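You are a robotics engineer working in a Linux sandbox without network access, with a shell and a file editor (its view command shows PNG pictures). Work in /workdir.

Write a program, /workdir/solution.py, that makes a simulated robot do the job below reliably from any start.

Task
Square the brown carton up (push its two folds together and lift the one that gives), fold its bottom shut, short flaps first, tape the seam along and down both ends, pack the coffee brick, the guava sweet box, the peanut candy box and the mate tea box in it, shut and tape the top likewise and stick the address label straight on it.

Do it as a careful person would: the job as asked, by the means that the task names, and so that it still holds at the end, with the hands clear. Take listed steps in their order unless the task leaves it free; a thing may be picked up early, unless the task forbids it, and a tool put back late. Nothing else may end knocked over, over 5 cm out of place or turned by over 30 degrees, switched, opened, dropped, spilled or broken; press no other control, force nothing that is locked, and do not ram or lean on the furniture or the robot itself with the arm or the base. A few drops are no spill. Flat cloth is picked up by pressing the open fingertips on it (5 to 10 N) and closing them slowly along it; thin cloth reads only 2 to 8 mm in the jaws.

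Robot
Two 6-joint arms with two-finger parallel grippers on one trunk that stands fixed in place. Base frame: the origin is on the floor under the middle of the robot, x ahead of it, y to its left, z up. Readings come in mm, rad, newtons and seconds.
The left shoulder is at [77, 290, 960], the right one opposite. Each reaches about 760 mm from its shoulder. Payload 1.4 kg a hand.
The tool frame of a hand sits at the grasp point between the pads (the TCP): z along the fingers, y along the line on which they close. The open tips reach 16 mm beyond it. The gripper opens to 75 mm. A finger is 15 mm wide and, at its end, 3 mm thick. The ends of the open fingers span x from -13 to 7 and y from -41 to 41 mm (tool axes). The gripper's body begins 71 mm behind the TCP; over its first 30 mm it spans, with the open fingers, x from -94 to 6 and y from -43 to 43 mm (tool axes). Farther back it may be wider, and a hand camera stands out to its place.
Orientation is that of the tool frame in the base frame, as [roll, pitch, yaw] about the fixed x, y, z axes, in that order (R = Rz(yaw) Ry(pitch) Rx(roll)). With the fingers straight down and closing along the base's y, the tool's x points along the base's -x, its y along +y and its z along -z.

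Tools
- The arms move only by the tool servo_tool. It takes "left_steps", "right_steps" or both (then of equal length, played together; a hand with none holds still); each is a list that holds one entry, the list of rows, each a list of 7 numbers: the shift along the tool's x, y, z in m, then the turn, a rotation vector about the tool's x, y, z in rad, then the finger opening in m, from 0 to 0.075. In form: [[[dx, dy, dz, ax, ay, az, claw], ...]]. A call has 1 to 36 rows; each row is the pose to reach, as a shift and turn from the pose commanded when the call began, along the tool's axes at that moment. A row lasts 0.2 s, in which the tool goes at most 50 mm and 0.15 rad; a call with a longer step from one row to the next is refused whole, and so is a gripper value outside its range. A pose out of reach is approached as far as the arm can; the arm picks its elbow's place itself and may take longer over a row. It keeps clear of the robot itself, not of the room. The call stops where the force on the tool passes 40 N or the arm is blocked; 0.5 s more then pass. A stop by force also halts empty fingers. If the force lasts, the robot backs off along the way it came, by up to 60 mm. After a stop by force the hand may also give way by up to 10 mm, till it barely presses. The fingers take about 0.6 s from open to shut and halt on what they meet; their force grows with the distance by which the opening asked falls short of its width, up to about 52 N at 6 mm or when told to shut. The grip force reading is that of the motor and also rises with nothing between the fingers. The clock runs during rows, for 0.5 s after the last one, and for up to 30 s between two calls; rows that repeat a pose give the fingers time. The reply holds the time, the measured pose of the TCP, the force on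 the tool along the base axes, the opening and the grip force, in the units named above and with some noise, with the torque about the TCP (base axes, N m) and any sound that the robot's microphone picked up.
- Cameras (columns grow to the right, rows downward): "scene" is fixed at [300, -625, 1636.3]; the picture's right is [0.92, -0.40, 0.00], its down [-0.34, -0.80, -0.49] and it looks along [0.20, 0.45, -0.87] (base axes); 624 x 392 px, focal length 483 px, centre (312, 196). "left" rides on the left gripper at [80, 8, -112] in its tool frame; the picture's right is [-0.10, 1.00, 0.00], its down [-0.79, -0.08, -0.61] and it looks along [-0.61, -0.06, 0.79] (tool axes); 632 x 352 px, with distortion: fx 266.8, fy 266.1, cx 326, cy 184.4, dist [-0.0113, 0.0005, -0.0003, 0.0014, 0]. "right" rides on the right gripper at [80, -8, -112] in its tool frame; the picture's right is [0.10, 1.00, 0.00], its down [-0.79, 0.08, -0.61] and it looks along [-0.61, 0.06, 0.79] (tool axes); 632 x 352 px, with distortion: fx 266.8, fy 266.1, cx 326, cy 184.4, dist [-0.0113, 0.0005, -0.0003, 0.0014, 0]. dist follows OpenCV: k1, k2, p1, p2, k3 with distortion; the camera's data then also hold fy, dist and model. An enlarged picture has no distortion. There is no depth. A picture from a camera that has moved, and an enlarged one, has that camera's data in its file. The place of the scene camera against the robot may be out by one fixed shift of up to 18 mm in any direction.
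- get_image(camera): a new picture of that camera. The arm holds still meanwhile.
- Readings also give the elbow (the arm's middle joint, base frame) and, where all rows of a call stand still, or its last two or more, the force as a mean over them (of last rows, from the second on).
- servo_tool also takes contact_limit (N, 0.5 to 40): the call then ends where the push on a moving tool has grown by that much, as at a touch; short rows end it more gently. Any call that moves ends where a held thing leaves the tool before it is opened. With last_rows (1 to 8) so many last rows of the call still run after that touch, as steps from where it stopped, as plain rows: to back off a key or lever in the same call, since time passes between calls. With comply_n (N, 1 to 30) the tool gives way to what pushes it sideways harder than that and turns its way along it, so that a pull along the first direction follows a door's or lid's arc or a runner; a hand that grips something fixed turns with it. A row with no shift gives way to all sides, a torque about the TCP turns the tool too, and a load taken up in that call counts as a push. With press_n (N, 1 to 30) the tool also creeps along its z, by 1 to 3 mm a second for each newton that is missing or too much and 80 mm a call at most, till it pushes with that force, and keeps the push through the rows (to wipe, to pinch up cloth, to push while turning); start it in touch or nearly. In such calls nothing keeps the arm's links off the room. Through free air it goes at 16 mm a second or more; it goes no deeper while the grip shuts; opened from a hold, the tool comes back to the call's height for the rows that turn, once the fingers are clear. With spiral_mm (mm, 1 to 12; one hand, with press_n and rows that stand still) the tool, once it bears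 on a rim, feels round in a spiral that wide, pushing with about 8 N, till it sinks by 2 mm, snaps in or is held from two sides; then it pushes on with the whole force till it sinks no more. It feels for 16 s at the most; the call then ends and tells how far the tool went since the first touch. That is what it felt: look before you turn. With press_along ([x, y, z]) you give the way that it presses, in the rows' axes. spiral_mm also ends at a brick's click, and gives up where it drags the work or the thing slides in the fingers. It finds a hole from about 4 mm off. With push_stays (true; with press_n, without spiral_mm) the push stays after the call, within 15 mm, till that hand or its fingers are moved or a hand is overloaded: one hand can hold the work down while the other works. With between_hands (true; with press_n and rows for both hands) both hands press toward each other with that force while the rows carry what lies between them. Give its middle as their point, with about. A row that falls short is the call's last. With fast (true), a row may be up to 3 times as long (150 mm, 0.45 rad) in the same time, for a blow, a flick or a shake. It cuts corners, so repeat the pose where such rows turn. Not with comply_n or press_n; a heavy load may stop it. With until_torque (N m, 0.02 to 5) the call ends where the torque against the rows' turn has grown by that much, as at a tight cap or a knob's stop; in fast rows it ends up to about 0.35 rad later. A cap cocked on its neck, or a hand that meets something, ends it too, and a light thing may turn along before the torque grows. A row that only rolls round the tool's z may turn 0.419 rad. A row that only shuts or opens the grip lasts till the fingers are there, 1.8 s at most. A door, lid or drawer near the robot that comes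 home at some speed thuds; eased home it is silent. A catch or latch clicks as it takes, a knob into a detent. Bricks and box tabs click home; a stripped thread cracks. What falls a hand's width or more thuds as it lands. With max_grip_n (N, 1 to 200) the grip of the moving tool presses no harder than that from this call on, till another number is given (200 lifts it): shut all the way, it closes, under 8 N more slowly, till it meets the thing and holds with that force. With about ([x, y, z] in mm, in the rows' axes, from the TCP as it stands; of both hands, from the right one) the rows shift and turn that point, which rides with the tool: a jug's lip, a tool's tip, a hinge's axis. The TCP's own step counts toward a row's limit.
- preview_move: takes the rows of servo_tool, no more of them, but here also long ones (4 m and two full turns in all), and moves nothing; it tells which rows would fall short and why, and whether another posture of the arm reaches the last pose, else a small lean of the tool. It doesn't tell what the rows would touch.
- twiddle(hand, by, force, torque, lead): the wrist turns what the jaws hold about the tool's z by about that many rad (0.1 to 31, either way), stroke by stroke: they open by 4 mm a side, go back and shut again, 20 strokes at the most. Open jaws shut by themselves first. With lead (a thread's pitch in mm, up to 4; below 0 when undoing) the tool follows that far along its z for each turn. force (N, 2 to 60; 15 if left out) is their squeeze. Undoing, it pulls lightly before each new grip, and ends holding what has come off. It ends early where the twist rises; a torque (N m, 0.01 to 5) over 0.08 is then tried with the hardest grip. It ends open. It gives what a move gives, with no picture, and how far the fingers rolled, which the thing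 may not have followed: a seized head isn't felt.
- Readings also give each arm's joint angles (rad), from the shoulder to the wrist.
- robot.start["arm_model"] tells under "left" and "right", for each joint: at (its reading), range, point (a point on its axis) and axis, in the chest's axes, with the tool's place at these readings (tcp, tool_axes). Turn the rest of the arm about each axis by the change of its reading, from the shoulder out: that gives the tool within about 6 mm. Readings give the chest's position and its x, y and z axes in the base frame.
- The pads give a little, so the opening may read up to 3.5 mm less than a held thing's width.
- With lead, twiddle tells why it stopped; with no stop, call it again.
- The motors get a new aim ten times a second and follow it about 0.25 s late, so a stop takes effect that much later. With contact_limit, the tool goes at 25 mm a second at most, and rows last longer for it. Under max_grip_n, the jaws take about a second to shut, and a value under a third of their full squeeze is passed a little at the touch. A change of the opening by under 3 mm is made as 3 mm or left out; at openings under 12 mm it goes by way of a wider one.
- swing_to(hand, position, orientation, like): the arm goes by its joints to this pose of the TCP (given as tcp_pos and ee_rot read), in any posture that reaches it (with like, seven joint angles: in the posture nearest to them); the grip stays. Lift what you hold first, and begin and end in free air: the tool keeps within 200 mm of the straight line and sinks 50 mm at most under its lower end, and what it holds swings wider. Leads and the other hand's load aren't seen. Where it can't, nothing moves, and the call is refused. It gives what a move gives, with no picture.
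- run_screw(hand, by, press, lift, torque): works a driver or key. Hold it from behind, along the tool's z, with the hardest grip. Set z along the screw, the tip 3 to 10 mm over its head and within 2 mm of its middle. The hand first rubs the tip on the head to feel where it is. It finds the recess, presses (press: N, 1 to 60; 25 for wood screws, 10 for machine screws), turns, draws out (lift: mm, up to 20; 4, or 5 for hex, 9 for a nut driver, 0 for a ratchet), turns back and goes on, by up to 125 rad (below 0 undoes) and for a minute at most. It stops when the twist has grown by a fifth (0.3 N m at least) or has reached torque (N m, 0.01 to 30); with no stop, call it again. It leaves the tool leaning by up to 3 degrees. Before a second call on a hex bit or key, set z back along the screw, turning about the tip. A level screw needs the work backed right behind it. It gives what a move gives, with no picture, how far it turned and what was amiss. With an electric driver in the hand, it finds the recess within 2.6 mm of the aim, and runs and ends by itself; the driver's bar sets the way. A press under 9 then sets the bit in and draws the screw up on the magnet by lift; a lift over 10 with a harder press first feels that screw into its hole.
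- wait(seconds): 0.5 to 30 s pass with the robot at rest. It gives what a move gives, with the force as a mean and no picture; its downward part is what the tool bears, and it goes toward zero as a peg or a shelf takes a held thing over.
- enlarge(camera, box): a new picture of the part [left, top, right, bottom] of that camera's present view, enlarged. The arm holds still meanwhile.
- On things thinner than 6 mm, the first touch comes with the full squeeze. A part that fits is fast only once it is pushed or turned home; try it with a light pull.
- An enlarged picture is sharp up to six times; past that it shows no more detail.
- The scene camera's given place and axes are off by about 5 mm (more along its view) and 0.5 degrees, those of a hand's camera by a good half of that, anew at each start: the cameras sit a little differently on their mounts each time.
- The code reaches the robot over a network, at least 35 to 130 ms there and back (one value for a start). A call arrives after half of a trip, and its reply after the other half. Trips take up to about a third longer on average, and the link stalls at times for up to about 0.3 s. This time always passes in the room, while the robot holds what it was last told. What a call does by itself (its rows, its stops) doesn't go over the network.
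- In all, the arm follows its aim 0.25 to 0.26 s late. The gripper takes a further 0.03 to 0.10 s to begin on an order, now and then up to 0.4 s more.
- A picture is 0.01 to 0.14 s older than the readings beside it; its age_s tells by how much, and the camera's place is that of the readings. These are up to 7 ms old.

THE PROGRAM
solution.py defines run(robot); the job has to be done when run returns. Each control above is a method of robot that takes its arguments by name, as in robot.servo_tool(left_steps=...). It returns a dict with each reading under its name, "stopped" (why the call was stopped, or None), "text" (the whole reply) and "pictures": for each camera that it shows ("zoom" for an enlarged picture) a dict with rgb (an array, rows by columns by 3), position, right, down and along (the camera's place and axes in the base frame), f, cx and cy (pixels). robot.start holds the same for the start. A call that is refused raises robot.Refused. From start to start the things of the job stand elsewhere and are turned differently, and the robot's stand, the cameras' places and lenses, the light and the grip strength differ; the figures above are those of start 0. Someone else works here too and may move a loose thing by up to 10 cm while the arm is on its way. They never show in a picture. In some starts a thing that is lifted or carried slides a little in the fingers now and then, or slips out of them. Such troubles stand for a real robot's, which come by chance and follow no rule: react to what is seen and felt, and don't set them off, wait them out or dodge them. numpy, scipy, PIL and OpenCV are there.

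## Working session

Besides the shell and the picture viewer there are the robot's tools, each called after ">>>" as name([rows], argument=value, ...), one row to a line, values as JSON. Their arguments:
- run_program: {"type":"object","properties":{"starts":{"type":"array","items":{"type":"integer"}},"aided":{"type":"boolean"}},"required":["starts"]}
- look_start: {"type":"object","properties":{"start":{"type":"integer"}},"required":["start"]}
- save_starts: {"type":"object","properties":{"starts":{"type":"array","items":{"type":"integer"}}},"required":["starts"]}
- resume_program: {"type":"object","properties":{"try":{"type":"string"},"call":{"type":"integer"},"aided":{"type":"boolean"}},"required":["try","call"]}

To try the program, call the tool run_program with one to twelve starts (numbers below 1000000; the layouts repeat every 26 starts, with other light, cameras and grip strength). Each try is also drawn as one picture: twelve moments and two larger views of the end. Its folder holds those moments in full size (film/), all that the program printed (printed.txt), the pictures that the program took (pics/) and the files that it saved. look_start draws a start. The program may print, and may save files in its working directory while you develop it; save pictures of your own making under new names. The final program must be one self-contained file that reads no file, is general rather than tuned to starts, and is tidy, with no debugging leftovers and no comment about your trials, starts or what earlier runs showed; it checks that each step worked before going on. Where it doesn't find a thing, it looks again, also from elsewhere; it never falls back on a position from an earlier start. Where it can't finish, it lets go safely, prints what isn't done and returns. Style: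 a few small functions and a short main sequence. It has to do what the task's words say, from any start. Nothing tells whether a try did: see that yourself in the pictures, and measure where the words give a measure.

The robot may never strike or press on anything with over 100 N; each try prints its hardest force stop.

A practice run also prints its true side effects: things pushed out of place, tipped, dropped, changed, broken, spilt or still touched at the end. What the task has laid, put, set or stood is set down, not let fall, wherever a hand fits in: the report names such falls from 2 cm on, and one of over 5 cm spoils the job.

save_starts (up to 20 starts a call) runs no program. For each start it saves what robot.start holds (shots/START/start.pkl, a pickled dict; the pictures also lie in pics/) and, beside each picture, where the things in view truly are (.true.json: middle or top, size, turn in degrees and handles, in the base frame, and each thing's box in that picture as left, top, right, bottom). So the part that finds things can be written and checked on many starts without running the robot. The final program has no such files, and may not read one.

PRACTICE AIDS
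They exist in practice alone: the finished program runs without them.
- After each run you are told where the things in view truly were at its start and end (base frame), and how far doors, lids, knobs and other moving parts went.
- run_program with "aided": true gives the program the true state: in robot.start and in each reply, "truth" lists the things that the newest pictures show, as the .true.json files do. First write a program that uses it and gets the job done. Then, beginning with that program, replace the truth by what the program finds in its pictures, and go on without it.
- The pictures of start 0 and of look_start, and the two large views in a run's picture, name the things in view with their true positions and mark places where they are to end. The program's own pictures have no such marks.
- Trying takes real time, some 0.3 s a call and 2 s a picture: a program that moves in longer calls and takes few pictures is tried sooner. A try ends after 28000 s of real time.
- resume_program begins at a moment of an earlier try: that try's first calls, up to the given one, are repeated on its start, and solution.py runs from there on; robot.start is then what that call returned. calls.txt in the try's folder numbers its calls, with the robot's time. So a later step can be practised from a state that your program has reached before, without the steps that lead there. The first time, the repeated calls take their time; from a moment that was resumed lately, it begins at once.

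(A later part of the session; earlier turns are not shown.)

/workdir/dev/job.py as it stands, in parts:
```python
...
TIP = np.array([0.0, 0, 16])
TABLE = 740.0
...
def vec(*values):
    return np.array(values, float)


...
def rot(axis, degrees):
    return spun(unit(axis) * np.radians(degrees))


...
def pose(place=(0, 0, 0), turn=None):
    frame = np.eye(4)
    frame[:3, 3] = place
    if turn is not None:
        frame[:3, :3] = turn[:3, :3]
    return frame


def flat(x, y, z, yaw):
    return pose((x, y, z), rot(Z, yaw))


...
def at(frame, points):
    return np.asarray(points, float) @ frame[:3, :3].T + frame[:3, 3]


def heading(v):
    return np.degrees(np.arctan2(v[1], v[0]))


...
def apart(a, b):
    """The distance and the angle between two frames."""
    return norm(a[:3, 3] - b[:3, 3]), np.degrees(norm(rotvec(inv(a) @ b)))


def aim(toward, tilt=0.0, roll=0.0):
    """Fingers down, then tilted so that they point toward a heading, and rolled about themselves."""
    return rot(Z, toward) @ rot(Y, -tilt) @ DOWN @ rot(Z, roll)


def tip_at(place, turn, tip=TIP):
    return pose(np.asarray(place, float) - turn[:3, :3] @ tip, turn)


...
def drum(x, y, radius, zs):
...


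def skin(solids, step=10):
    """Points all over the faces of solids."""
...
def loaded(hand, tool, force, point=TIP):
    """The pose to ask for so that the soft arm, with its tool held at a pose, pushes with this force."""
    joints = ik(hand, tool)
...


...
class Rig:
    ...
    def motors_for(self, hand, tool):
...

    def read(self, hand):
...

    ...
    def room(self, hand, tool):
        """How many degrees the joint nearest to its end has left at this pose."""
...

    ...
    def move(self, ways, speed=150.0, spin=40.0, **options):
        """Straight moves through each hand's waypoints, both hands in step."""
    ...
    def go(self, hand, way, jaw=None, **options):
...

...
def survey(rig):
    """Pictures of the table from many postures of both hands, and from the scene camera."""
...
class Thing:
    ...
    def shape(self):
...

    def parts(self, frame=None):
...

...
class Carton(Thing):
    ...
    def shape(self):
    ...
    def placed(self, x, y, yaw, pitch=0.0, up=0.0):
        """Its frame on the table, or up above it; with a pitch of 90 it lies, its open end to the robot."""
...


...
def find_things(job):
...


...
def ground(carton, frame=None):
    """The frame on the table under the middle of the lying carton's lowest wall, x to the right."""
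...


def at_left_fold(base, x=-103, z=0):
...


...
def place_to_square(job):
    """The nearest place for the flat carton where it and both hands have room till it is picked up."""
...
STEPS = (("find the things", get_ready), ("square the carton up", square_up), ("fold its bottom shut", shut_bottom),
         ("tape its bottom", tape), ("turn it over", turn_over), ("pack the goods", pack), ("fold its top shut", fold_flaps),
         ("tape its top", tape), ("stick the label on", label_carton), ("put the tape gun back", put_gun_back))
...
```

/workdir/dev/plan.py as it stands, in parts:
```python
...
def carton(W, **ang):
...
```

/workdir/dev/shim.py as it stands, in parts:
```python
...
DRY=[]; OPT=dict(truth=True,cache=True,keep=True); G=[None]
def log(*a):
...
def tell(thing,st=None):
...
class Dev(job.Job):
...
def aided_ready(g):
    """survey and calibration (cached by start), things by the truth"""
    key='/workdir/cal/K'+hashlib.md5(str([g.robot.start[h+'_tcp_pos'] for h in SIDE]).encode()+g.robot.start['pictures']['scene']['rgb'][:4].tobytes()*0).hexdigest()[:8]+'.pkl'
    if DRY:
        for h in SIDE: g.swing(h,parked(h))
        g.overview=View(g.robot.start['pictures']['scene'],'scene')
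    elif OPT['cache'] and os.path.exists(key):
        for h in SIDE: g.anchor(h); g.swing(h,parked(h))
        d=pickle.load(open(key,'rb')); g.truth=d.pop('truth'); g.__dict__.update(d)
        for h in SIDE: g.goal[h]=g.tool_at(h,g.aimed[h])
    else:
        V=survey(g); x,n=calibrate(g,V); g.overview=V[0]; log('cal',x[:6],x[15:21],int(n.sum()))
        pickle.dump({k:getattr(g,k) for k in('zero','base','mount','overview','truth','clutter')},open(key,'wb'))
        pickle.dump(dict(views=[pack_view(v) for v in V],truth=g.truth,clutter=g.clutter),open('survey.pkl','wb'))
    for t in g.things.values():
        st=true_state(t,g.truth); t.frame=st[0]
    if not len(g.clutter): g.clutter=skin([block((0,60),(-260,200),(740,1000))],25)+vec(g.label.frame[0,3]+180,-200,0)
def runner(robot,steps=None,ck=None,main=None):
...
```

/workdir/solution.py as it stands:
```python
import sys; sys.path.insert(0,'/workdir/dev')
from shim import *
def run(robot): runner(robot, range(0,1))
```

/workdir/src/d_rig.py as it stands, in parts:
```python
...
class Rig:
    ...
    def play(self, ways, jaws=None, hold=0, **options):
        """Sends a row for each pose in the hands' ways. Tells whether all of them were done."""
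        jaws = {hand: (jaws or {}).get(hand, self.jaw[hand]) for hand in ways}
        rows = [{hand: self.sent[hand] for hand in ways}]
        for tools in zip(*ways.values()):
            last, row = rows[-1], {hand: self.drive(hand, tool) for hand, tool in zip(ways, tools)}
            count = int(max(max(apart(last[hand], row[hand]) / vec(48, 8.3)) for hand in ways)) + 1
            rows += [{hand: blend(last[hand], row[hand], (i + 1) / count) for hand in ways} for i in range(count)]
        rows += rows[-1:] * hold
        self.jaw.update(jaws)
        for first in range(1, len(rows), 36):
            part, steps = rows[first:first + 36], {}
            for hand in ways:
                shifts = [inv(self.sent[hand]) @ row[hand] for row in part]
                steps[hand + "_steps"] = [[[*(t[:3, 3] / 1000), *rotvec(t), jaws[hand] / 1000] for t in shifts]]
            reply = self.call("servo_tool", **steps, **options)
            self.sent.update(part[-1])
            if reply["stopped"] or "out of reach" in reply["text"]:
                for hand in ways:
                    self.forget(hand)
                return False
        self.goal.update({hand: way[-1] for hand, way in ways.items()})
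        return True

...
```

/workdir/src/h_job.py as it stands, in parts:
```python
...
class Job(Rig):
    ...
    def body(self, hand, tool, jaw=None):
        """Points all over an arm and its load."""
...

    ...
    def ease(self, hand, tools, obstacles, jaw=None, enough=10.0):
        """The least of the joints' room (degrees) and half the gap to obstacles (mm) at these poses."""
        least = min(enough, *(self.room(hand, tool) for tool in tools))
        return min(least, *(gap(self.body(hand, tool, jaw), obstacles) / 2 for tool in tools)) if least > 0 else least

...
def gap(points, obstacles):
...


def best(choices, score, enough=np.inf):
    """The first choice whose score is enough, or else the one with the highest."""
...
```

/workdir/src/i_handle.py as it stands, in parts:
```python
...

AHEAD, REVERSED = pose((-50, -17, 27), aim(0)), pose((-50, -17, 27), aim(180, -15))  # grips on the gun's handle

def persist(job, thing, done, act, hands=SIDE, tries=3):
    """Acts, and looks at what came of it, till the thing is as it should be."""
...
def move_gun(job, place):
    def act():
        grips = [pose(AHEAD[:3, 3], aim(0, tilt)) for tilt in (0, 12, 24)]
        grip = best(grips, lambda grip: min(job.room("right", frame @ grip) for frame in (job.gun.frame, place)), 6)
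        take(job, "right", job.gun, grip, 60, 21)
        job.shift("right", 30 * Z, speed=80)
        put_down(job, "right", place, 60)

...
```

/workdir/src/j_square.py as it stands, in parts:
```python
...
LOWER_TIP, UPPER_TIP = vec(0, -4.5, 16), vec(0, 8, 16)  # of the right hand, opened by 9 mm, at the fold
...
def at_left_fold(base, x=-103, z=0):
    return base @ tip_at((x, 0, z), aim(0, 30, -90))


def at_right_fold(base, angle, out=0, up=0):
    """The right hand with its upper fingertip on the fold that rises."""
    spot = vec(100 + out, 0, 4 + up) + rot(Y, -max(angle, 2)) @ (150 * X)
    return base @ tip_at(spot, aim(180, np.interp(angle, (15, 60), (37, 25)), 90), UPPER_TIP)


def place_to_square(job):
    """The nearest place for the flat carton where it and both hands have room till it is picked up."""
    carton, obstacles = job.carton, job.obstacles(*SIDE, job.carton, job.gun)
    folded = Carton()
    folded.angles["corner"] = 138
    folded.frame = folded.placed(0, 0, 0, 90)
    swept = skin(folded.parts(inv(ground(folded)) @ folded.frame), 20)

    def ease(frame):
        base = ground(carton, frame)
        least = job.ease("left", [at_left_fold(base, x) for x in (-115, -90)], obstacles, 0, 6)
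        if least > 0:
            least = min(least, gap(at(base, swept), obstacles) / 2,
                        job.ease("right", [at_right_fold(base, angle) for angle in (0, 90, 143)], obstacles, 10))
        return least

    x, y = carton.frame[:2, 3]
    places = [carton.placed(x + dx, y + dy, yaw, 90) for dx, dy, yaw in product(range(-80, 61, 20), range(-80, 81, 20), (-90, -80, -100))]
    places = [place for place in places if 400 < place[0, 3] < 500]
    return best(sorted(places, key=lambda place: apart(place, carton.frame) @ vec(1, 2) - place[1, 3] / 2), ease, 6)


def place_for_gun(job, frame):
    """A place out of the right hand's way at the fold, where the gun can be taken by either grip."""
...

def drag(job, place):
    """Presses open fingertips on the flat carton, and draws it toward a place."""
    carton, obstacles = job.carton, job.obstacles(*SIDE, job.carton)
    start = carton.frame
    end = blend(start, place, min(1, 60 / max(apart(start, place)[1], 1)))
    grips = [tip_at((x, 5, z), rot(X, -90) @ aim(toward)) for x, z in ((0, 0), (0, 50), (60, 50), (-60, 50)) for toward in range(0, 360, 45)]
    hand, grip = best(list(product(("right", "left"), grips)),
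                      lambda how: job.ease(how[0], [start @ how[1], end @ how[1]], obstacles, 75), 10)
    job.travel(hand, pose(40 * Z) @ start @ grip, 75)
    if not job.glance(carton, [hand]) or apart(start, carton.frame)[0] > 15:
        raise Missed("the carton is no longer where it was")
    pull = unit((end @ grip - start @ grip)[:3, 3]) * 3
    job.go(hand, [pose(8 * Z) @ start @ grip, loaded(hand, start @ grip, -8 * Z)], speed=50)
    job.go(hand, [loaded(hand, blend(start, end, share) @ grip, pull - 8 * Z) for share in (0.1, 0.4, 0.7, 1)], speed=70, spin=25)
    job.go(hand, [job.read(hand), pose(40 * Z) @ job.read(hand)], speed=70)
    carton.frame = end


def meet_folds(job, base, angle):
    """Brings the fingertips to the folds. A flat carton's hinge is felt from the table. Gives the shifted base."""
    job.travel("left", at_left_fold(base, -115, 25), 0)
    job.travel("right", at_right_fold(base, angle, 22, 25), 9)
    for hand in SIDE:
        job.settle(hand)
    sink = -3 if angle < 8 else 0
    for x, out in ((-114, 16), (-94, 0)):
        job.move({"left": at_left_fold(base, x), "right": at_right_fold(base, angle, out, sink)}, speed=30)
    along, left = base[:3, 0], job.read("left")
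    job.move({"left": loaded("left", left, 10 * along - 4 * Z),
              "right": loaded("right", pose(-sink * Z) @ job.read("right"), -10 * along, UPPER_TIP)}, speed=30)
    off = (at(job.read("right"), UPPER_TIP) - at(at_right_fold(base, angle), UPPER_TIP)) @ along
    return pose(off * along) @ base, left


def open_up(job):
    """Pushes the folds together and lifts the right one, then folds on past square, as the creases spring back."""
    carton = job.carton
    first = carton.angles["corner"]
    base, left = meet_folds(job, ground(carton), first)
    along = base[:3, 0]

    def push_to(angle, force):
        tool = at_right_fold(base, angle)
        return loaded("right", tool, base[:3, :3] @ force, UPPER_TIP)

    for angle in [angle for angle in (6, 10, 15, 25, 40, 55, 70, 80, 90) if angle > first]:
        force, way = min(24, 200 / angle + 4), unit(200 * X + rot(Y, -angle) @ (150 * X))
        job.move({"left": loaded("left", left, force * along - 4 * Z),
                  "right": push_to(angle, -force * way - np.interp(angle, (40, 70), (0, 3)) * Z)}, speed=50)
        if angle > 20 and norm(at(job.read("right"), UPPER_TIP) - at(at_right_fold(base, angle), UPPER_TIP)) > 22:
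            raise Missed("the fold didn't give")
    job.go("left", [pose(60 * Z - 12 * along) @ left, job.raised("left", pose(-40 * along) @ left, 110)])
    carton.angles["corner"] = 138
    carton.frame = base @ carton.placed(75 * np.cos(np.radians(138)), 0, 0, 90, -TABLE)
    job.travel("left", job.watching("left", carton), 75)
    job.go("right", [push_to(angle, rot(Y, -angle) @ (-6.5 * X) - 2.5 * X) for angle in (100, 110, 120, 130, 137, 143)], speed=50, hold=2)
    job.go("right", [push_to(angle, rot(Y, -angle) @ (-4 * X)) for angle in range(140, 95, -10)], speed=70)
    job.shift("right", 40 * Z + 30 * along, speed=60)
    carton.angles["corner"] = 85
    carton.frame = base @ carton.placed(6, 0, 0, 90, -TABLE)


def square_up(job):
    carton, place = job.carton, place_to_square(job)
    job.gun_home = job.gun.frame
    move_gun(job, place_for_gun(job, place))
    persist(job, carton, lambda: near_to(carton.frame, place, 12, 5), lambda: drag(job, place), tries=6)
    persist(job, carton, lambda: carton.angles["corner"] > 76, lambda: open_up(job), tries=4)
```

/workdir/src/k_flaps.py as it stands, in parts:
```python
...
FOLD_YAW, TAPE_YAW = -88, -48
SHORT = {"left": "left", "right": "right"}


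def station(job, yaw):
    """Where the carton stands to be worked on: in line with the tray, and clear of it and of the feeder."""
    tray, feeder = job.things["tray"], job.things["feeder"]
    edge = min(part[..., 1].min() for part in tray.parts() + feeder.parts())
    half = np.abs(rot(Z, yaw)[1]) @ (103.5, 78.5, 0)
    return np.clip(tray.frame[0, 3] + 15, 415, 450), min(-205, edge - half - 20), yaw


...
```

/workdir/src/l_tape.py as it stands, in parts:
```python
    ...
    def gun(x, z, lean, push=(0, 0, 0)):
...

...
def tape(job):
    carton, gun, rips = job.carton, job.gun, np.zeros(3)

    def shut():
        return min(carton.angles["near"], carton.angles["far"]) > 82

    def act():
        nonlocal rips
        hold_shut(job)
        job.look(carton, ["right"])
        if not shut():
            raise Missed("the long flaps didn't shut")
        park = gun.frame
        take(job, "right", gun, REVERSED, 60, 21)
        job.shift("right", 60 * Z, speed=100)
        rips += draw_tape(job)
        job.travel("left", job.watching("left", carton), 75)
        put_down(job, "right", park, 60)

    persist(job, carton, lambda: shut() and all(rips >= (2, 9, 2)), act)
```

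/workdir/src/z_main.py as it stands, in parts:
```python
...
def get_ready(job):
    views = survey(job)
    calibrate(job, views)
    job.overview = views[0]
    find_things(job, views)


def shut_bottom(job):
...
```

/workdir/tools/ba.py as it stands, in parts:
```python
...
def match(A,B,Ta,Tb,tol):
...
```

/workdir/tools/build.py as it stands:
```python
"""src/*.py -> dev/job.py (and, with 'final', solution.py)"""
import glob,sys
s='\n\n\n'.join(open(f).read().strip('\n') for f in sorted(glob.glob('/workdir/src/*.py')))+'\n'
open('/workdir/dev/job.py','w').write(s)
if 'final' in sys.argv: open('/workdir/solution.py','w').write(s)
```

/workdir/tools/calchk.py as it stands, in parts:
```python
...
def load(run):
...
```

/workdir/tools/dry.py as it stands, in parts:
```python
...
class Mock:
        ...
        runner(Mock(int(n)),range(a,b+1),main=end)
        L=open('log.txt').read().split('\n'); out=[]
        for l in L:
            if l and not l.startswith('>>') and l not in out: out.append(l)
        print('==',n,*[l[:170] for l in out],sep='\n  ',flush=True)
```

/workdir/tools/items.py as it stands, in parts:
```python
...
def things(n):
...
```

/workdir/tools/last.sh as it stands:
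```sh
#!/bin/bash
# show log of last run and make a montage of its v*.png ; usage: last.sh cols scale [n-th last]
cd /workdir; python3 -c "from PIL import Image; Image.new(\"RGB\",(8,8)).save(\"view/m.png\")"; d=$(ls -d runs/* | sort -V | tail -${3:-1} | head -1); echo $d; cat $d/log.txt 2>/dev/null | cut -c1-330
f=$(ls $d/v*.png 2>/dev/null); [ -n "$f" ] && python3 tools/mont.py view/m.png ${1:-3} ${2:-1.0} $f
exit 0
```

```bash
cd /workdir; sed -i 's/jaws = {hand: (jaws or {}).get(hand, self.jaw\[hand\]) for hand in ways}/jaws = {hand: float(np.clip((jaws or {}).get(hand, self.jaw[hand]), 0, 75)) for hand in ways}/' src/d_rig.py; python3 tools/build.py
cat > tools/mklay.py <<'E'
"""cal/layoutN.pkl from the newest survey of each layout"""
import glob,pickle,re,sys,os
sys.path.insert(0,'/workdir/dev'); from shim import *
for f in sorted(glob.glob('/workdir/runs/*/survey.pkl')):
    n=int(re.search(r'start(\d+)',f).group(1))%26; p=f'/workdir/cal/layout{n}.pkl'
    if not os.path.exists(p): pickle.dump(pickle.load(open(f,'rb'))['truth'],open(p,'wb'))
print(sorted(int(re.search(r'(\d+)\.pkl',p).group(1)) for p in glob.glob('/workdir/cal/layout*.pkl')))
E
python3 tools/mklay.py
cat > /tmp/t1.py <<'E'
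import sys; sys.path.insert(0,'/workdir/tools'); sys.path.insert(0,'/workdir/dev')
from dry import *
shim.DRY.append(1); Dev.photo=quiet; os.chdir('/tmp')
g=Dev(Mock(9)); aided_ready(g)
for t in g.things.values(): print(tell(t))
t=time.time(); p=place_to_square(g); print(tell(g.carton,(p,None)),time.time()-t); b=ground(g.carton,p); print(b[:3,3])
print(at(at_left_fold(b),TIP), at_left_fold(b)[:3,:3].round(2))
E
python3 /tmp/t1.py
```

```text
[0, 3, 5, 6, 7, 9, 10]
carton (460,-275,746) y-90 t90 n0 r0 f0 l0 c2
tape (489,-550,740) y0 t0
tray (420,37,740) y87 t0
feeder (605,50,740) y0 t0
label (572,50,815) y0 t0
coffee (460,-15,744) y89 t0
guava (466,85,744) y84 t0
peanut (375,-11,744) y86 t0
mate (380,89,744) y90 t0
carton (460,-215,746) y-90 t90 1.0476434230804443
[ 460. -140.  740.]
[460. -37. 740.] [[-1.   0.   0. ]
 [-0.   0.9 -0.5]
 [-0.  -0.5 -0.9]]
```

```bash
cd /workdir; cat > /tmp/t1.py <<'E'
import sys; sys.path.insert(0,'/workdir/tools'); sys.path.insert(0,'/workdir/dev')
from dry import *
shim.DRY.append(1); Dev.photo=quiet; os.chdir('/tmp')
g=Dev(Mock(9)); aided_ready(g)
def R(base,angle,sk):
    spot = vec(100, 0, 4) + rot(Y, -max(angle, 2)) @ (150 * X)
    return base @ tip_at(spot, aim(180-sk, np.interp(angle, (15, 60), (37, 25)), 90), UPPER_TIP)
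for yaw in (-80,-90,-100):
  for sk in (0,15):
    print('yaw',yaw,'sk',sk)
    for y in (-100,-160,-220,-280):
        s=f'  y{y}'
        for x in (380,420,460,500,540):
            b=flat(x,y,TABLE,yaw); s+=f' | x{x} L{g.room("left",at_left_fold(b)):3.0f} R'+','.join('%3.0f'%g.room('right',R(b,a,sk)) for a in (0,90,143))
        print(s)
E
python3 /tmp/t1.py
```

```text
yaw -80 sk 0
  y-100 | x380 L 63 R 18, 21, 42 | x420 L 64 R  8, 15, 35 | x460 L 63 R -8,  6, 27 | x500 L 52 R -7,-11, 14 | x540 L 31 R -7,-10, -7
  y-160 | x380 L 64 R  6, 16, 39 | x420 L 65 R-12, 11, 33 | x460 L 57 R-11,  1, 26 | x500 L 40 R-11,-14, 15 | x540 L 11 R-10,-13, -7
  y-220 | x380 L 59 R-16, 11, 35 | x420 L 56 R-15,  5, 30 | x460 L 41 R-14, -7, 23 | x500 L 18 R-13,-17, 13 | x540 L -7 R-13,-15, -7
  y-280 | x380 L 51 R-18,  5, 31 | x420 L 37 R-17, -3, 25 | x460 L 13 R-16,-20, 18 | x500 L -7 R-16,-19,  8 | x540 L -7 R-15,-17, -7
yaw -80 sk 15
  y-100 | x380 L 63 R 33, 31, 52 | x420 L 64 R 26, 26, 46 | x460 L 63 R 15, 19, 40 | x500 L 52 R -7,  9, 31 | x540 L 31 R -7, -7, 11
  y-160 | x380 L 64 R 21, 25, 49 | x420 L 65 R 13, 21, 44 | x460 L 57 R -7, 15, 38 | x500 L 40 R -7,  3, 30 | x540 L 11 R -7, -7, 18
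  y-220 | x380 L 59 R  6, 20, 45 | x420 L 56 R -9, 15, 40 | x460 L 41 R -8,  8, 35 | x500 L 18 R -7,-12, 27 | x540 L -7 R -7,-10, 15
  y-280 | x380 L 51 R-13, 13, 39 | x420 L 37 R-12,  7, 35 | x460 L 13 R-10, -2, 30 | x500 L -7 R -9,-14, 22 | x540 L -7 R -8,-12,  9
yaw -90 sk 0
  y-100 | x380 L 61 R 33, 29, 48 | x420 L 60 R 27, 25, 42 | x460 L 51 R 20, 19, 35 | x500 L 30 R  6,  9, 25 | x540 L -7 R -7, -7, -7
  y-160 | x380 L 63 R 22, 24, 45 | x420 L 56 R 16, 20, 40 | x460 L 38 R  5, 14, 33 | x500 L  7 R -7,  4, 25 | x540 L -7 R -7,-10, -7
  y-220 | x380 L 55 R 10, 18, 41 | x420 L 40 R -0, 14, 36 | x460 L 15 R-11,  7, 30 | x500 L -7 R-10, -6, 22 | x540 L -7 R -9,-12,  1
  y-280 | x380 L 35 R-16, 12, 36 | x420 L  9 R-15,  7, 31 | x460 L -7 R-14, -2, 25 | x500 L -7 R-13,-16, 17 | x540 L -7 R-12,-15, -7
yaw -90 sk 15
  y-100 | x380 L 61 R 47, 38, 58 | x420 L 60 R 43, 35, 53 | x460 L 51 R 38, 30, 47 | x500 L 30 R 31, 24, 40 | x540 L -7 R 16, 13, 28
  y-160 | x380 L 63 R 35, 32, 55 | x420 L 56 R 31, 30, 51 | x460 L 38 R 25, 25, 45 | x500 L  7 R 16, 19, 38 | x540 L -7 R -7,  6, 29
  y-220 | x380 L 55 R 23, 26, 51 | x420 L 40 R 18, 23, 47 | x460 L 15 R  8, 19, 42 | x500 L -7 R -7, 12, 35 | x540 L -7 R -7, -7, 26
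  y-280 | x380 L 35 R  7, 20, 45 | x420 L  9 R -9, 16, 42 | x460 L -7 R -7, 11, 37 | x500 L -7 R -7,  1, 30 | x540 L -7 R -7, -9, 21
yaw -100 sk 0
  y-100 | x380 L 57 R 46, 36, 54 | x420 L 47 R 43, 33, 49 | x460 L 27 R 39, 29, 43 | x500 L -7 R 33, 23, 34 | x540 L -7 R 25, 13, 16
  y-160 | x380 L 53 R 35, 31, 52 | x420 L 35 R 32, 28, 47 | x460 L -7 R 27, 24, 41 | x500 L -7 R 21, 18, 33 | x540 L -7 R  8,  7, 22
  y-220 | x380 L 36 R 24, 25, 47 | x420 L  7 R 20, 22, 43 | x460 L -7 R 14, 18, 37 | x500 L -7 R  1, 11, 30 | x540 L -7 R -7, -4, 19
  y-280 | x380 L -7 R 10, 18, 42 | x420 L -7 R  4, 15, 38 | x460 L -7 R-11, 10, 32 | x500 L -7 R-10,  2, 25 | x540 L -7 R -8,-12, 13
yaw -100 sk 15
  y-100 | x380 L 57 R 50, 44, 58 | x420 L 47 R 50, 42, 59 | x460 L 27 R 50, 39, 53 | x500 L -7 R 50, 34, 47 | x540 L -7 R 46, 28, 38
  y-160 | x380 L 53 R 48, 39, 55 | x420 L 35 R 46, 37, 57 | x460 L -7 R 43, 34, 52 | x500 L -7 R 39, 30, 46 | x540 L -7 R 33, 23, 38
  y-220 | x380 L 36 R 36, 33, 55 | x420 L  7 R 34, 31, 53 | x460 L -7 R 30, 28, 48 | x500 L -7 R 25, 24, 43 | x540 L -7 R 16, 16, 35
  y-280 | x380 L -7 R 23, 26, 51 | x420 L -7 R 19, 25, 48 | x460 L -7 R 14, 21, 44 | x500 L -7 R -7, 16, 38 | x540 L -7 R -7,  6, 30
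```

```bash
cd /workdir; python3 - <<'E'
import re
p='src/j_square.py'; s=open(p).read()
a=s.index('def place_to_square'); b=s.index('def drag')
s=s[:a]+'''def nearest_corner(job, name):
    """The least x and y of a thing."""
    return np.min([part.min((0, 1)) for part in job.things[name].parts()], 0)[:2]


def place_to_square(job):
    """Where the flat carton lies in reach of both hands, with room for the left one beside the tray."""
    (front, edge), (x, y) = nearest_corner(job, "tray"), job.carton.frame[:2, 3]
    left_fold = min(edge - 58, nearest_corner(job, "feeder")[1] - 25, max(y + 175, -120))
    return job.carton.placed(np.clip(x, max(front + 50, 400), 420 if left_fold < -140 else 450), left_fold - 175, -90, 90)


def gun_aside(job, busy, grips):
    """The place nearest to the gun's own that is clear of busy points, and where it can be taken by these grips."""
    busy, outline = cKDTree(np.vstack([job.clutter, *busy])), skin(job.gun.shape(), 15)

    def ease(place):
        room = min(max(job.room("right", place @ grip) for grip in choice) for choice in grips)
        return min(room, gap(at(place, outline), busy) / 2 - 2) if room > 0 else room

    x = job.gun_home[0, 3]
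    places = [flat(x + dx, y, TABLE, yaw) for dx, y, yaw in product(range(-80, 21, 20), range(-510, -720, -15), (45, 30, 60, 15, 0))]
    return best([job.gun.frame] + sorted(places, key=lambda place: abs(heading(place[:3, 0]) - 45) * 5 + apart(place, job.gun_home)[0]), ease, 7)


'''+s[b:]
s=s.replace('aim(180, np.interp(angle, (15, 60), (37, 25)), 90), UPPER_TIP)','aim(165, np.interp(angle, (15, 60), (37, 25)), 90), UPPER_TIP)')
s=s.replace('''    job.go("left", [pose(60 * Z - 12 * along) @ left,''','''    clear = min(nearest_corner(job, name)[1] for name in ("tray", "feeder")) - 95
    aside = pose(max(0, base[1, 3] + 100 - clear) * along)
    base, left = aside @ base, pose(3 * Z) @ aside @ left
    job.move({"left": loaded("left", left, 5 * along), "right": push_to(90, vec(-3, 0, -3))}, speed=40)
    job.go("left", [pose(60 * Z - 12 * along) @ left,''')
s=s.replace('''    job.gun_home = job.gun.frame
    move_gun(job, place_for_gun(job, place))
''','''    hand = [job.body("right", at_right_fold(ground(carton, place), 0, out, -3), 10) for out in (0, 18)]
    move_gun(job, gun_aside(job, hand + [skin(carton.parts(frame)) for frame in (place, carton.frame)], [AHEAD]))
''')
open(p,'w').write(s)
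p='src/i_handle.py'; s=open(p).read()
s=s.replace('''AHEAD, REVERSED = pose((-50, -17, 27), aim(0)), pose((-50, -17, 27), aim(180, -15))  # grips on the gun's handle''','''HANDLE = vec(-50, -17, 27)  # where the gun is gripped: ahead to move it, reversed to tape with it
AHEAD, REVERSED = [pose(HANDLE, aim(0, tilt)) for tilt in (0, 12, 24)], pose(HANDLE, aim(180, -15))''')
s=s.replace('''        grips = [pose(AHEAD[:3, 3], aim(0, tilt)) for tilt in (0, 12, 24)]
        grip = best(grips,''','''        grip = best(AHEAD,''')
open(p,'w').write(s)
p='src/h_job.py'; s=open(p).read()
s=s.replace('''gap(self.body(hand, tool, jaw), obstacles) / 2 for''','''gap(self.body(hand, tool, jaw), obstacles) / 2 - 2 for''')
open(p,'w').write(s)
p='src/l_tape.py'; s=open(p).read()
s=s.replace('''    persist(job, carton, lambda: shut() and''','''    move_gun(job, gun_aside(job, [skin([drum(*carton.frame[:2, 3], 250, (740, 760))])], [AHEAD, [REVERSED]]))
    persist(job, carton, lambda: shut() and''')
open(p,'w').write(s)
p='src/z_main.py'; s=open(p).read()
s=s.replace('''    find_things(job, views)
''','''    find_things(job, views)
    job.gun_home = job.gun.frame
''')
open(p,'w').write(s)
p='dev/shim.py'; s=open(p).read()
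s=s.replace('''    if not len(g.clutter): g.clutter''','''    g.gun_home=g.gun.frame
    if not len(g.clutter): g.clutter''')
open(p,'w').write(s)
p='src/k_flaps.py'; s=open(p).read()
s=s.replace('''SHORT = {"left": "left", "right": "right"}
''','').replace('''    tray, feeder = job.things["tray"], job.things["feeder"]
    edge = min(part[..., 1].min() for part in tray.parts() + feeder.parts())
''','''    edge = min(nearest_corner(job, name)[1] for name in ("tray", "feeder"))
''').replace('np.clip(tray.frame[0, 3] + 15','np.clip(job.things["tray"].frame[0, 3] + 15')
open(p,'w').write(s)
E
python3 tools/build.py; (python3 tools/dry.py 0-2 9 5 8 > /tmp/a.txt & python3 tools/dry.py 0-2 14 22 18 > /tmp/b.txt; wait); cat /tmp/a.txt /tmp/b.txt
```

```text
Once more: the fold didn't give.
Once more: the fold didn't give.
Once more: the fold didn't give.
Once more: the fold didn't give.
==
  9
  !! reach open_up>meet_folds:897 right -9 joint 4 row 17 / 18
  !! reach open_up>meet_folds:899 right -9 joint 4 row 0 / 1
  !! reach open_up>meet_folds:902 right -5 joint 4 row 0 / 5
  !! near open_up>meet_folds:902  left coffee brick 5
  !! reach open_up>meet_folds:904 right -1 joint 4 row 8 / 9
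  !! near open_up>meet_folds:904  left coffee brick 5
  !! reach square_up>open_up:923 right -8 joint 4 row 4 / 5
  !! near square_up>open_up:923  left coffee brick 5
  !! reach square_up>open_up:923 right -9 joint 4 row 0 / 1
  !! reach square_up>open_up:923 right -10 joint 4 row 1 / 2
  !! reach square_up>open_up:923 right -5 joint 4 row 0 / 3
  PRINT Once more: the fold didn't give.
  !! near square_up>withdraw:785  left coffee brick 5
  !! reach square_up>withdraw:785 right -0 joint 4 row 0 / 1
  Traceback (most recent call last):
    File "/workdir/dev/shim.py", line 122, in runner
      (aided_ready if i==0 and OPT['truth'] else STEPS[i][1])(g); g.save(str(i))
      ~~~~~~~~~~~~~~~~~~~~~~~~~~~~~~~~~~~~~~~~~~~~~~~~~~~~~~~^^^
    File "/workdir/dev/job.py", line 947, in square_up
      persist(job, carton, lambda: carton.angles["corner"] > 76, lambda: open_up(job), tries=4)
      ~~~~~~~^^^^^^^^^^^^^^^^^^^^^^^^^^^^^^^^^^^^^^^^^^^^^^^^^^^^^^^^^^^^^^^^^^^^^^^^^^^^^^^^^^
    File "/workdir/dev/job.py", line 777, in persist
      raise Trouble(f"the {thing.name} didn't come right in {tries} tries")
  job.Trouble: the carton didn't come right in 4 tries
  real 10 s, sim 170 s, 99 calls
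Once more: the fold didn't give.
Once more: the fold didn't give.
Once more: the fold didn't give.
Once more: the fold didn't give.
==
  5
  !! near open_up>meet_folds:896 (travel) left feeder 1
  !! reach open_up>meet_folds:897 right -4 joint 4 row 19 / 20
  !! reach open_up>meet_folds:899 right -4 joint 4 row 0 / 1
  !! reach open_up>meet_folds:902 right -2 joint 4 row 0 / 5
  !! near open_up>meet_folds:902  left feeder 1 left label 5 left mate tea box 5
  !! near open_up>meet_folds:902  left feeder 3 left mate tea box 5
  !! near open_up>meet_folds:904  left feeder 3 left mate tea box 5
  !! near square_up>open_up:923  left feeder 3 left mate tea box 5
  PRINT Once more: the fold didn't give.
  !! near square_up>withdraw:785  left feeder 3 left mate tea box 5
  !! near square_up>withdraw:786  left feeder 4
  Traceback (most recent call last):
    File "/workdir/dev/shim.py", line 122, in runner
      (aided_ready if i==0 and OPT['truth'] else STEPS[i][1])(g); g.save(str(i))
      ~~~~~~~~~~~~~~~~~~~~~~~~~~~~~~~~~~~~~~~~~~~~~~~~~~~~~~~^^^
    File "/workdir/dev/job.py", line 947, in square_up
      persist(job, carton, lambda: carton.angles["corner"] > 76, lambda: open_up(job), tries=4)
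      ~~~~~~~^^^^^^^^^^^^^^^^^^^^^^^^^^^^^^^^^^^^^^^^^^^^^^^^^^^^^^^^^^^^^^^^^^^^^^^^^^^^^^^^^^
    File "/workdir/dev/job.py", line 777, in persist
      raise Trouble(f"the {thing.name} didn't come right in {tries} tries")
  job.Trouble: the carton didn't come right in 4 tries
  real 10 s, sim 162 s, 99 calls
Once more: the fold didn't give.
Once more: the fold didn't give.
Once more: the fold didn't give.
Once more: the fold didn't give.
==
  8
  !! reach move_gun>put_down:807 right -7 joint 3 row 5 / 6
  !! reach move_gun>put_down:808 right -7 joint 3 row 0 / 1
  !! reach move_gun>put_down:809 right -7 joint 3 row 1 / 3
  !! reach move_gun>put_down:811 right -0 joint 3 row 0 / 1
  !! reach move_gun>put_down:812 right -0 joint 3 row 0 / 1
  !! near open_up>meet_folds:896 (travel) left label 3
  !! reach open_up>meet_folds:897 right -6 joint 4 row 19 / 20
  !! reach open_up>meet_folds:899 right -6 joint 4 row 0 / 1
  !! reach open_up>meet_folds:902 right -5 joint 4 row 0 / 5
  !! near open_up>meet_folds:902  left label 1 right tape gun 1
  !! reach open_up>meet_folds:902 right 3 joint 4 row 0 / 4
  !! near open_up>meet_folds:902  left label 3 right tape gun 1
  !! reach open_up>meet_folds:904 right -0 joint 4 row 5 / 6
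  !! near open_up>meet_folds:904  left label 4 right tape gun 3
  !! near square_up>open_up:923  left label 4
  PRINT Once more: the fold didn't give.
  !! near square_up>withdraw:785  left label 4
  !! near square_up>withdraw:786  left label 1
  !! reach square_up>withdraw:785 right 1 joint 4 row 0 / 1
  !! reach square_up>withdraw:786 right 3 joint 4 row 0 / 4
  Traceback (most recent call last):
    File "/workdir/dev/shim.py", line 122, in runner
      (aided_ready if i==0 and OPT['truth'] else STEPS[i][1])(g); g.save(str(i))
      ~~~~~~~~~~~~~~~~~~~~~~~~~~~~~~~~~~~~~~~~~~~~~~~~~~~~~~~^^^
    File "/workdir/dev/job.py", line 947, in square_up
      persist(job, carton, lambda: carton.angles["corner"] > 76, lambda: open_up(job), tries=4)
      ~~~~~~~^^^^^^^^^^^^^^^^^^^^^^^^^^^^^^^^^^^^^^^^^^^^^^^^^^^^^^^^^^^^^^^^^^^^^^^^^^^^^^^^^^
    File "/workdir/dev/job.py", line 777, in persist
      raise Trouble(f"the {thing.name} didn't come right in {tries} tries")
  job.Trouble: the carton didn't come right in 4 tries
  real 10 s, sim 167 s, 101 calls
Once more: the fold didn't give.
Once more: the fold didn't give.
Once more: the fold didn't give.
Once more: the fold didn't give.
==
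  14
  !! reach open_up>meet_folds:897 right -4 joint 4 row 19 / 20
  !! reach open_up>meet_folds:899 right -4 joint 4 row 0 / 1
  !! reach open_up>meet_folds:902 right -2 joint 4 row 0 / 5
  !! near open_up>meet_folds:902  left mate tea box 5
  !! near open_up>meet_folds:904  left mate tea box 5
  !! near square_up>open_up:923  left mate tea box 5
  PRINT Once more: the fold didn't give.
  !! near square_up>withdraw:785  left mate tea box 5
  Traceback (most recent call last):
    File "/workdir/dev/shim.py", line 122, in runner
      (aided_ready if i==0 and OPT['truth'] else STEPS[i][1])(g); g.save(str(i))
      ~~~~~~~~~~~~~~~~~~~~~~~~~~~~~~~~~~~~~~~~~~~~~~~~~~~~~~~^^^
    File "/workdir/dev/job.py", line 947, in square_up
      persist(job, carton, lambda: carton.angles["corner"] > 76, lambda: open_up(job), tries=4)
      ~~~~~~~^^^^^^^^^^^^^^^^^^^^^^^^^^^^^^^^^^^^^^^^^^^^^^^^^^^^^^^^^^^^^^^^^^^^^^^^^^^^^^^^^^
    File "/workdir/dev/job.py", line 777, in persist
      raise Trouble(f"the {thing.name} didn't come right in {tries} tries")
  job.Trouble: the carton didn't come right in 4 tries
  real 9 s, sim 158 s, 98 calls
Once more: the fold didn't give.
Once more: the fold didn't give.
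Once more: the fold didn't give.
Once more: the fold didn't give.
==
  22
  !! reach move_gun>put_down:807 right 1 joint 3 row 1 / 2
  !! reach open_up>meet_folds:897 right -12 joint 4 row 19 / 20
  !! reach open_up>meet_folds:899 right -12 joint 4 row 0 / 1
  !! reach open_up>meet_folds:902 right -11 joint 4 row 0 / 5
  !! near open_up>meet_folds:902  left coffee brick 5
  !! reach open_up>meet_folds:902 right -1 joint 4 row 0 / 4
  !! reach open_up>meet_folds:904 right -1 joint 4 row 8 / 9
  !! reach square_up>open_up:923 right -11 joint 4 row 4 / 5
  !! reach square_up>open_up:923 right -12 joint 4 row 0 / 1
  !! reach square_up>open_up:923 right -13 joint 4 row 1 / 2
  !! reach square_up>open_up:923 right -14 joint 4 row 2 / 3
  PRINT Once more: the fold didn't give.
  !! reach square_up>withdraw:785 right -0 joint 4 row 0 / 1
  Traceback (most recent call last):
    File "/workdir/dev/shim.py", line 122, in runner
      (aided_ready if i==0 and OPT['truth'] else STEPS[i][1])(g); g.save(str(i))
      ~~~~~~~~~~~~~~~~~~~~~~~~~~~~~~~~~~~~~~~~~~~~~~~~~~~~~~~^^^
    File "/workdir/dev/job.py", line 947, in square_up
      persist(job, carton, lambda: carton.angles["corner"] > 76, lambda: open_up(job), tries=4)
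      ~~~~~~~^^^^^^^^^^^^^^^^^^^^^^^^^^^^^^^^^^^^^^^^^^^^^^^^^^^^^^^^^^^^^^^^^^^^^^^^^^^^^^^^^^
    File "/workdir/dev/job.py", line 777, in persist
      raise Trouble(f"the {thing.name} didn't come right in {tries} tries")
  job.Trouble: the carton didn't come right in 4 tries
  real 10 s, sim 165 s, 98 calls
==
  18
  !! near open_up>meet_folds:896 (travel) left feeder 2 left label 3
  !! reach open_up>meet_folds:897 right -2 joint 4 row 17 / 18
  !! reach open_up>meet_folds:899 right -2 joint 4 row 0 / 1
  !! reach open_up>meet_folds:902 right -0 joint 4 row 0 / 5
  !! near open_up>meet_folds:902  left feeder 2 left label 1
  !! near open_up>meet_folds:902  left feeder 2 left label 3
  !! near open_up>meet_folds:904  left feeder 2 left label 3
  !! near square_up>open_up:923  left feeder 2 left label 3
  !! near square_up>open_up:923  left feeder 2 left label 4
  !! reach square_up>open_up:930 left -7 joint 3 row 6 / 7
  !! near square_up>open_up:930  left feeder 4 left label 4
  !! reach square_up>open_up:931 left -7 joint 3 row 0 / 4
  pics 35
  real 16 s, sim 280 s, 132 calls
```

```bash
cd /workdir; cat > /tmp/t1.py <<'E'
import sys; sys.path.insert(0,'/workdir/tools'); sys.path.insert(0,'/workdir/dev')
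from dry import *
shim.DRY.append(1); Dev.photo=quiet; os.chdir('/tmp')
g=Dev(Mock(9)); aided_ready(g)
def R(base,angle,sk,out=0,up=0):
    spot = vec(100+out, 0, 4+up) + rot(Y, -max(angle, 2)) @ (150 * X)
    return base @ tip_at(spot, aim(180-sk, np.interp(angle, (15, 60), (37, 25)), 90), UPPER_TIP)
for y in (-80,-160,-220,-270):
    s=f'  y{y}'
    for x in (400,420,450):
        b=flat(x,y,TABLE,-90); s+=f' | x{x} L'+','.join('%3.0f'%g.room('left',b@tip_at((-103,0,0),aim(sk,t,r))) for sk,t,r in ((0,30,-90),(0,30,90),(15,30,90),(-15,30,90),(0,22,-90)))+' R'+','.join('%3.0f'%g.room('right',R(b,0,sk,20,15)) for sk in (15,22,30))
    print(s)
b=flat(420,-200,TABLE,-90); print(R(b,0,25)[:3,:3].round(2), np.degrees(g.motors_for('right',R(b,0,25))), np.degrees(g.motors_for('left',b@tip_at((-103,0,0),aim(0,30,90)))))
E
python3 /tmp/t1.py; python3 - <<'E'
p='/workdir/tools/dry.py'; s=open(p).read()
a=s.index("        L=open('log.txt')")
s=s[:a]+'''        L=open('log.txt').read().split('\\n'); out={}
        for l in L:
            if l.startswith('!!'):
                w=l.split(); key=(w[1],w[2].split(':')[0].split('>')[-1]+'T'*('(travel)' in l)); txt=re.sub(r' row.*|\\(travel\\)','',' '.join(w[3:])).strip()
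                v=min(map(int,re.findall(r'-?\\d+',txt)[:1 if w[1]=='reach' else None])); key+=(re.sub(r'-?\\d+ ?','',txt),)
                if key not in out or v<out[key][0]: out[key]=(v,f"{key[1]}:{w[2].split(':')[1]} {txt}".replace('left ','L ').replace('right ','R ').replace('joint ','j'))
            elif re.match('PRINT|real|pics|\\w*\\.?\\w*(Error|Trouble|Missed)',l): out[l]=(0,l[:90])
        print('==',n,' | '.join(v[1] for v in out.values()),flush=True)
'''
s=s.replace("shim.DRY.append(1);","shim.DRY.append(1); job.print=lambda *a:log('PRINT',*a);")
open(p,'w').write(s)
open('/workdir/tools/d.sh','w').write('''#!/bin/bash
# d.sh STEPS START... : build, then dry runs on two processors
cd /workdir; python3 tools/build.py; s=$1; shift; echo "$@" | tr ' ' '\\n' | xargs -P2 -I{} python3 tools/dry.py $s {}
''')
E
chmod +x tools/d.sh
```

```text
  y-80 | x400 L 60,-27, -8,-47, 58 R 43, 50, 50 | x420 L 60,-29,-10,-49, 55 R 41, 48, 50 | x450 L 56,-31,-12,-51, 48 R 37, 45, 50
  y-160 | x400 L 62,-17,  1,-36, 53 R 27, 34, 43 | x420 L 56,-19, -1,-38, 47 R 25, 33, 42 | x450 L 43,-22, -4,-41, 33 R 21, 29, 39
  y-220 | x400 L 48,-11,  6,-30, 36 R 14, 21, 30 | x420 L 40,-13,  4,-32, 26 R 10, 19, 28 | x450 L 23,-16,  2,-34, -7 R  1, 13, 25
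  y-270 | x400 L 30, -7,  9,-25,  5 R -6,  6, 17 | x420 L 17, -9,  8,-27, -7 R-11, -0, 14 | x450 L -7,-12,  5,-30, -7 R-10, -7,  6
[[-0.9  0.3  0.2]
 [ 0.4  0.7  0.6]
 [-0.   0.6 -0.8]] [-38.   58.1  78.   53.4  53.9 -16. ] [  44.1   49.4   94.8   13.4   68.9 -131.9]
```

```bash
cd /workdir; python3 - <<'E'
p='src/j_square.py'; s=open(p).read()
s=s.replace('tip_at((x, 0, z), aim(0, 30, -90))','tip_at((x, -28, z), aim(0, 30, -90))')
s=s.replace('spot = vec(100 + out, 0, 4 + up)','spot = vec(100 + out, -28, 4 + up)').replace('aim(165, np','aim(160, np')
s=s.replace('''    left_fold = min(edge - 58, nearest_corner(job, "feeder")[1] - 25, max(y + 175, -120))
    return job.carton.placed(np.clip(x, max(front + 50, 400), 420 if left_fold < -140 else 450), left_fold - 175, -90, 90)''','''    left_fold = min(edge - 64, nearest_corner(job, "feeder")[1] - 25, max(y + 175, -120))
    x = max(min(x, 460 if left_fold > -140 else 430, nearest_corner(job, "label")[0] - 80), front + 50, 390)
    return job.carton.placed(x, left_fold - 175, -90, 90)''')
s=s.replace('at_right_fold(base, angle, 22, 25), 9)','at_right_fold(base, angle, 20, 18), 9)')
s=s.replace('min(max(job.room("right", place @ grip) for grip in choice) for choice in grips)','min(max(job.room("right", pose(30 * Z) @ place @ grip) for grip in choice) for choice in grips)')
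s=s.replace('(45, 30, 60, 15, 0))','(45, 30, 60, 15, 0, -15))')
open(p,'w').write(s)
p='src/i_handle.py'; s=open(p).read()
s=s.replace('for tilt in (0, 12, 24)]','for tilt in (0, 12, 24, 36)]').replace('job.room("right", frame @ grip) for frame in','job.room("right", pose(30 * Z) @ frame @ grip) for frame in')
open(p,'w').write(s)
E
tools/d.sh 0-2 9 5 8 14 22 18 7 0
```

```text
== 5 meet_folds:903 L mate tea box 5 | pics 29 | real 14 s, sim 238 s, 120 calls
== 9 meet_folds:903 L coffee brick 5 | pics 30 | real 15 s, sim 245 s, 121 calls
== 14 meet_folds:903 L mate tea box 5 | pics 30 | real 14 s, sim 258 s, 122 calls
== 8 crease:1027 hands 1 | pinchT:970 hands 1 | pinch:972 hands 1 | fold_short_flaps:1049 R 2 j4 | pics 30 | real 15 s, sim 258 s, 120 calls
== 22 meet_folds:903 L coffee brick 5 | open_up:931 L 0 j3 | fold_short_flaps:1049 R 2 j4 | fold_short_flaps:1050 L -7 j3 | pics 30 | real 15 s, sim 252 s, 120 calls
== 18 meet_folds:903 L coffee brick 5 | pics 35 | real 16 s, sim 261 s, 129 calls
== 7 pics 30 | real 14 s, sim 245 s, 122 calls
== 0 pics 30 | real 14 s, sim 250 s, 123 calls/workdir/tools/dry.py:58: SyntaxWarning: invalid escape sequence '\w'
  elif re.match('PRINT|real|pics|\w*\.?\w*(Error|Trouble|Missed)',l): out[l]=(0,l[:90])
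/workdir/tools/dry.py:58: SyntaxWarning: invalid escape sequence '\w'
  elif re.match('PRINT|real|pics|\w*\.?\w*(Error|Trouble|Missed)',l): out[l]=(0,l[:90])
/workdir/tools/dry.py:58: SyntaxWarning: invalid escape sequence '\w'
  elif re.match('PRINT|real|pics|\w*\.?\w*(Error|Trouble|Missed)',l): out[l]=(0,l[:90])
/workdir/tools/dry.py:58: SyntaxWarning: invalid escape sequence '\w'
  elif re.match('PRINT|real|pics|\w*\.?\w*(Error|Trouble|Missed)',l): out[l]=(0,l[:90])
/workdir/tools/dry.py:58: SyntaxWarning: invalid escape sequence '\w'
  elif re.match('PRINT|real|pics|\w*\.?\w*(Error|Trouble|Missed)',l): out[l]=(0,l[:90])
/workdir/tools/dry.py:58: SyntaxWarning: invalid escape sequence '\w'
  elif re.match('PRINT|real|pics|\w*\.?\w*(Error|Trouble|Missed)',l): out[l]=(0,l[:90])
/workdir/tools/dry.py:58: SyntaxWarning: invalid escape sequence '\w'
  elif re.match('PRINT|real|pics|\w*\.?\w*(Error|Trouble|Missed)',l): out[l]=(0,l[:90])
/workdir/tools/dry.py:58: SyntaxWarning: invalid escape sequence '\w'
  elif re.match('PRINT|real|pics|\w*\.?\w*(Error|Trouble|Missed)',l): out[l]=(0,l[:90])
```

```bash
cd /workdir; sed -i "s/re.match('PRINT|real|pics|/re.match(r'PRINT|real|pics|/" tools/dry.py; sed -i 's/aim(0, 30, -90))/aim(0, 27, -90))/' src/j_square.py; tools/d.sh 0-9 9 8 22 17
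```

```text
Traceback (most recent call last):
  File "/workdir/tools/dry.py", line 57, in <module>
    if key not in out or v<out[key][0]: out[key]=(v,f"{key[1]}:{w[2].split(':')[1]} {txt}".replace('left ','L ').replace('right ','R ').replace('joint ','j'))
                                                                ~~~~~~~~~~~~~~~^^^
IndexError: list index out of range
Traceback (most recent call last):
  File "/workdir/tools/dry.py", line 57, in <module>
    if key not in out or v<out[key][0]: out[key]=(v,f"{key[1]}:{w[2].split(':')[1]} {txt}".replace('left ','L ').replace('right ','R ').replace('joint ','j'))
                                                                ~~~~~~~~~~~~~~~^^^
IndexError: list index out of range
Traceback (most recent call last):
  File "/workdir/tools/dry.py", line 57, in <module>
    if key not in out or v<out[key][0]: out[key]=(v,f"{key[1]}:{w[2].split(':')[1]} {txt}".replace('left ','L ').replace('right ','R ').replace('joint ','j'))
                                                                ~~~~~~~~~~~~~~~^^^
IndexError: list index out of range
Traceback (most recent call last):
  File "/workdir/tools/dry.py", line 57, in <module>
    if key not in out or v<out[key][0]: out[key]=(v,f"{key[1]}:{w[2].split(':')[1]} {txt}".replace('left ','L ').replace('right ','R ').replace('joint ','j'))
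                                                                ~~~~~~~~~~~~~~~^^^
IndexError: list index out of range
```

```bash
cd /workdir; sed -i "s/w\[2\].split(':')\[1\]/w[2].split(':')[-1]/" tools/dry.py; tools/d.sh 0-9 9 8 22 17
```

```text
== 9 tip_overT:1149 L carton 0 L stand 2 | tip_over:1151 L stand 1 | tip_over:1153 L coffee brick 5 | tip_over:1154 L coffee brick 3 L guava sweet box 1 | pack:pack R 0 j4 | fold_flapsT:fold_flaps R carton 5 | fold_long_flap:1074 L 3 j4 | fold_long_flap:1074 L label 1 | draw_tape:1226 R mate tea box 5 | stick_label:1382 L feeder 4 | stick_label:1388 R -4 j4 | dab:1374 R -2 j4 | dab:1375 hands 1 | label_carton:label_carton L 2 j6 | label_carton:label_carton R 2 j4 | pics 100 | real 70 s, sim 831 s, 412 calls
== 8 open_upT:935 L carton 5 | crease:1027 hands 1 | pinchT:970 hands 1 | pinch:972 hands 1 | fold_short_flaps:1049 R 2 j4 | tip_overT:1149 L carton 0 L stand 2 | tip_over:1151 L stand 2 | tip_over:1153 L coffee brick 2 | tip_over:1154 L feeder 5 L label 1 L coffee brick 1 | pack:pack R -22 j4 | fold_long_flap:1074 L 2 j4 | fold_long_flap:1074 L feeder 1 L label 1 | draw_tape:1226 R 2 j3 | draw_tape:1226 R mate tea box 1 | take:796 L -8 j6 | stick_label:1382 L -13 j6 | stick_label:1382 L feeder 3 | stick_label:1388 R 1 j4 | dab:1374 R 1 j4 | dab:1375 hands 1 | label_carton:label_carton L -0 j6 | pics 100 | real 71 s, sim 858 s, 414 calls
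== 22 open_up:931 L -7 j3 | fold_short_flaps:1049 R 2 j4 | fold_short_flaps:1050 L -7 j3 | draw_tape:1213 R -7 j3 | tip_overT:1149 L carton 0 L stand 3 | tip_over:1150 L stand 3 | tip_over:1154 L peanut candy box 2 L mate tea box 3 | take_box:1282 R 2 j4 | fold_flapsT:fold_flaps R carton 3 | draw_tape:1226 R mate tea box 1 | stick_label:1382 L feeder 3 | stick_label:1388 R -8 j4 | dab:1374 R -6 j4 | dab:1375 hands 1 | label_carton:label_carton L -0 j3 | label_cartonT:label_carton hands 0 | label_carton:label_carton hands 1 | label_carton:label_carton R 1 j4 | pics 104 | real 65 s, sim 862 s, 422 calls
== 17 stand_up:1002 hands 1 | tip_overT:1149 L carton 0 L stand 3 | tip_over:1150 L stand 2 | tip_over:1154 L mate tea box 3 | put_down:807 L -10 j4 | fold_flapsT:fold_flaps R carton 5 | fold_long_flap:1074 L 3 j4 | draw_tape:1216 R coffee brick 5 | stick_label:1382 L feeder 4 | stick_label:1388 R -4 j4 | dab:1374 R -2 j4 | dab:1375 hands 1 | label_carton:label_carton R 2 j4 | pics 100 | real 64 s, sim 849 s, 423 calls
```

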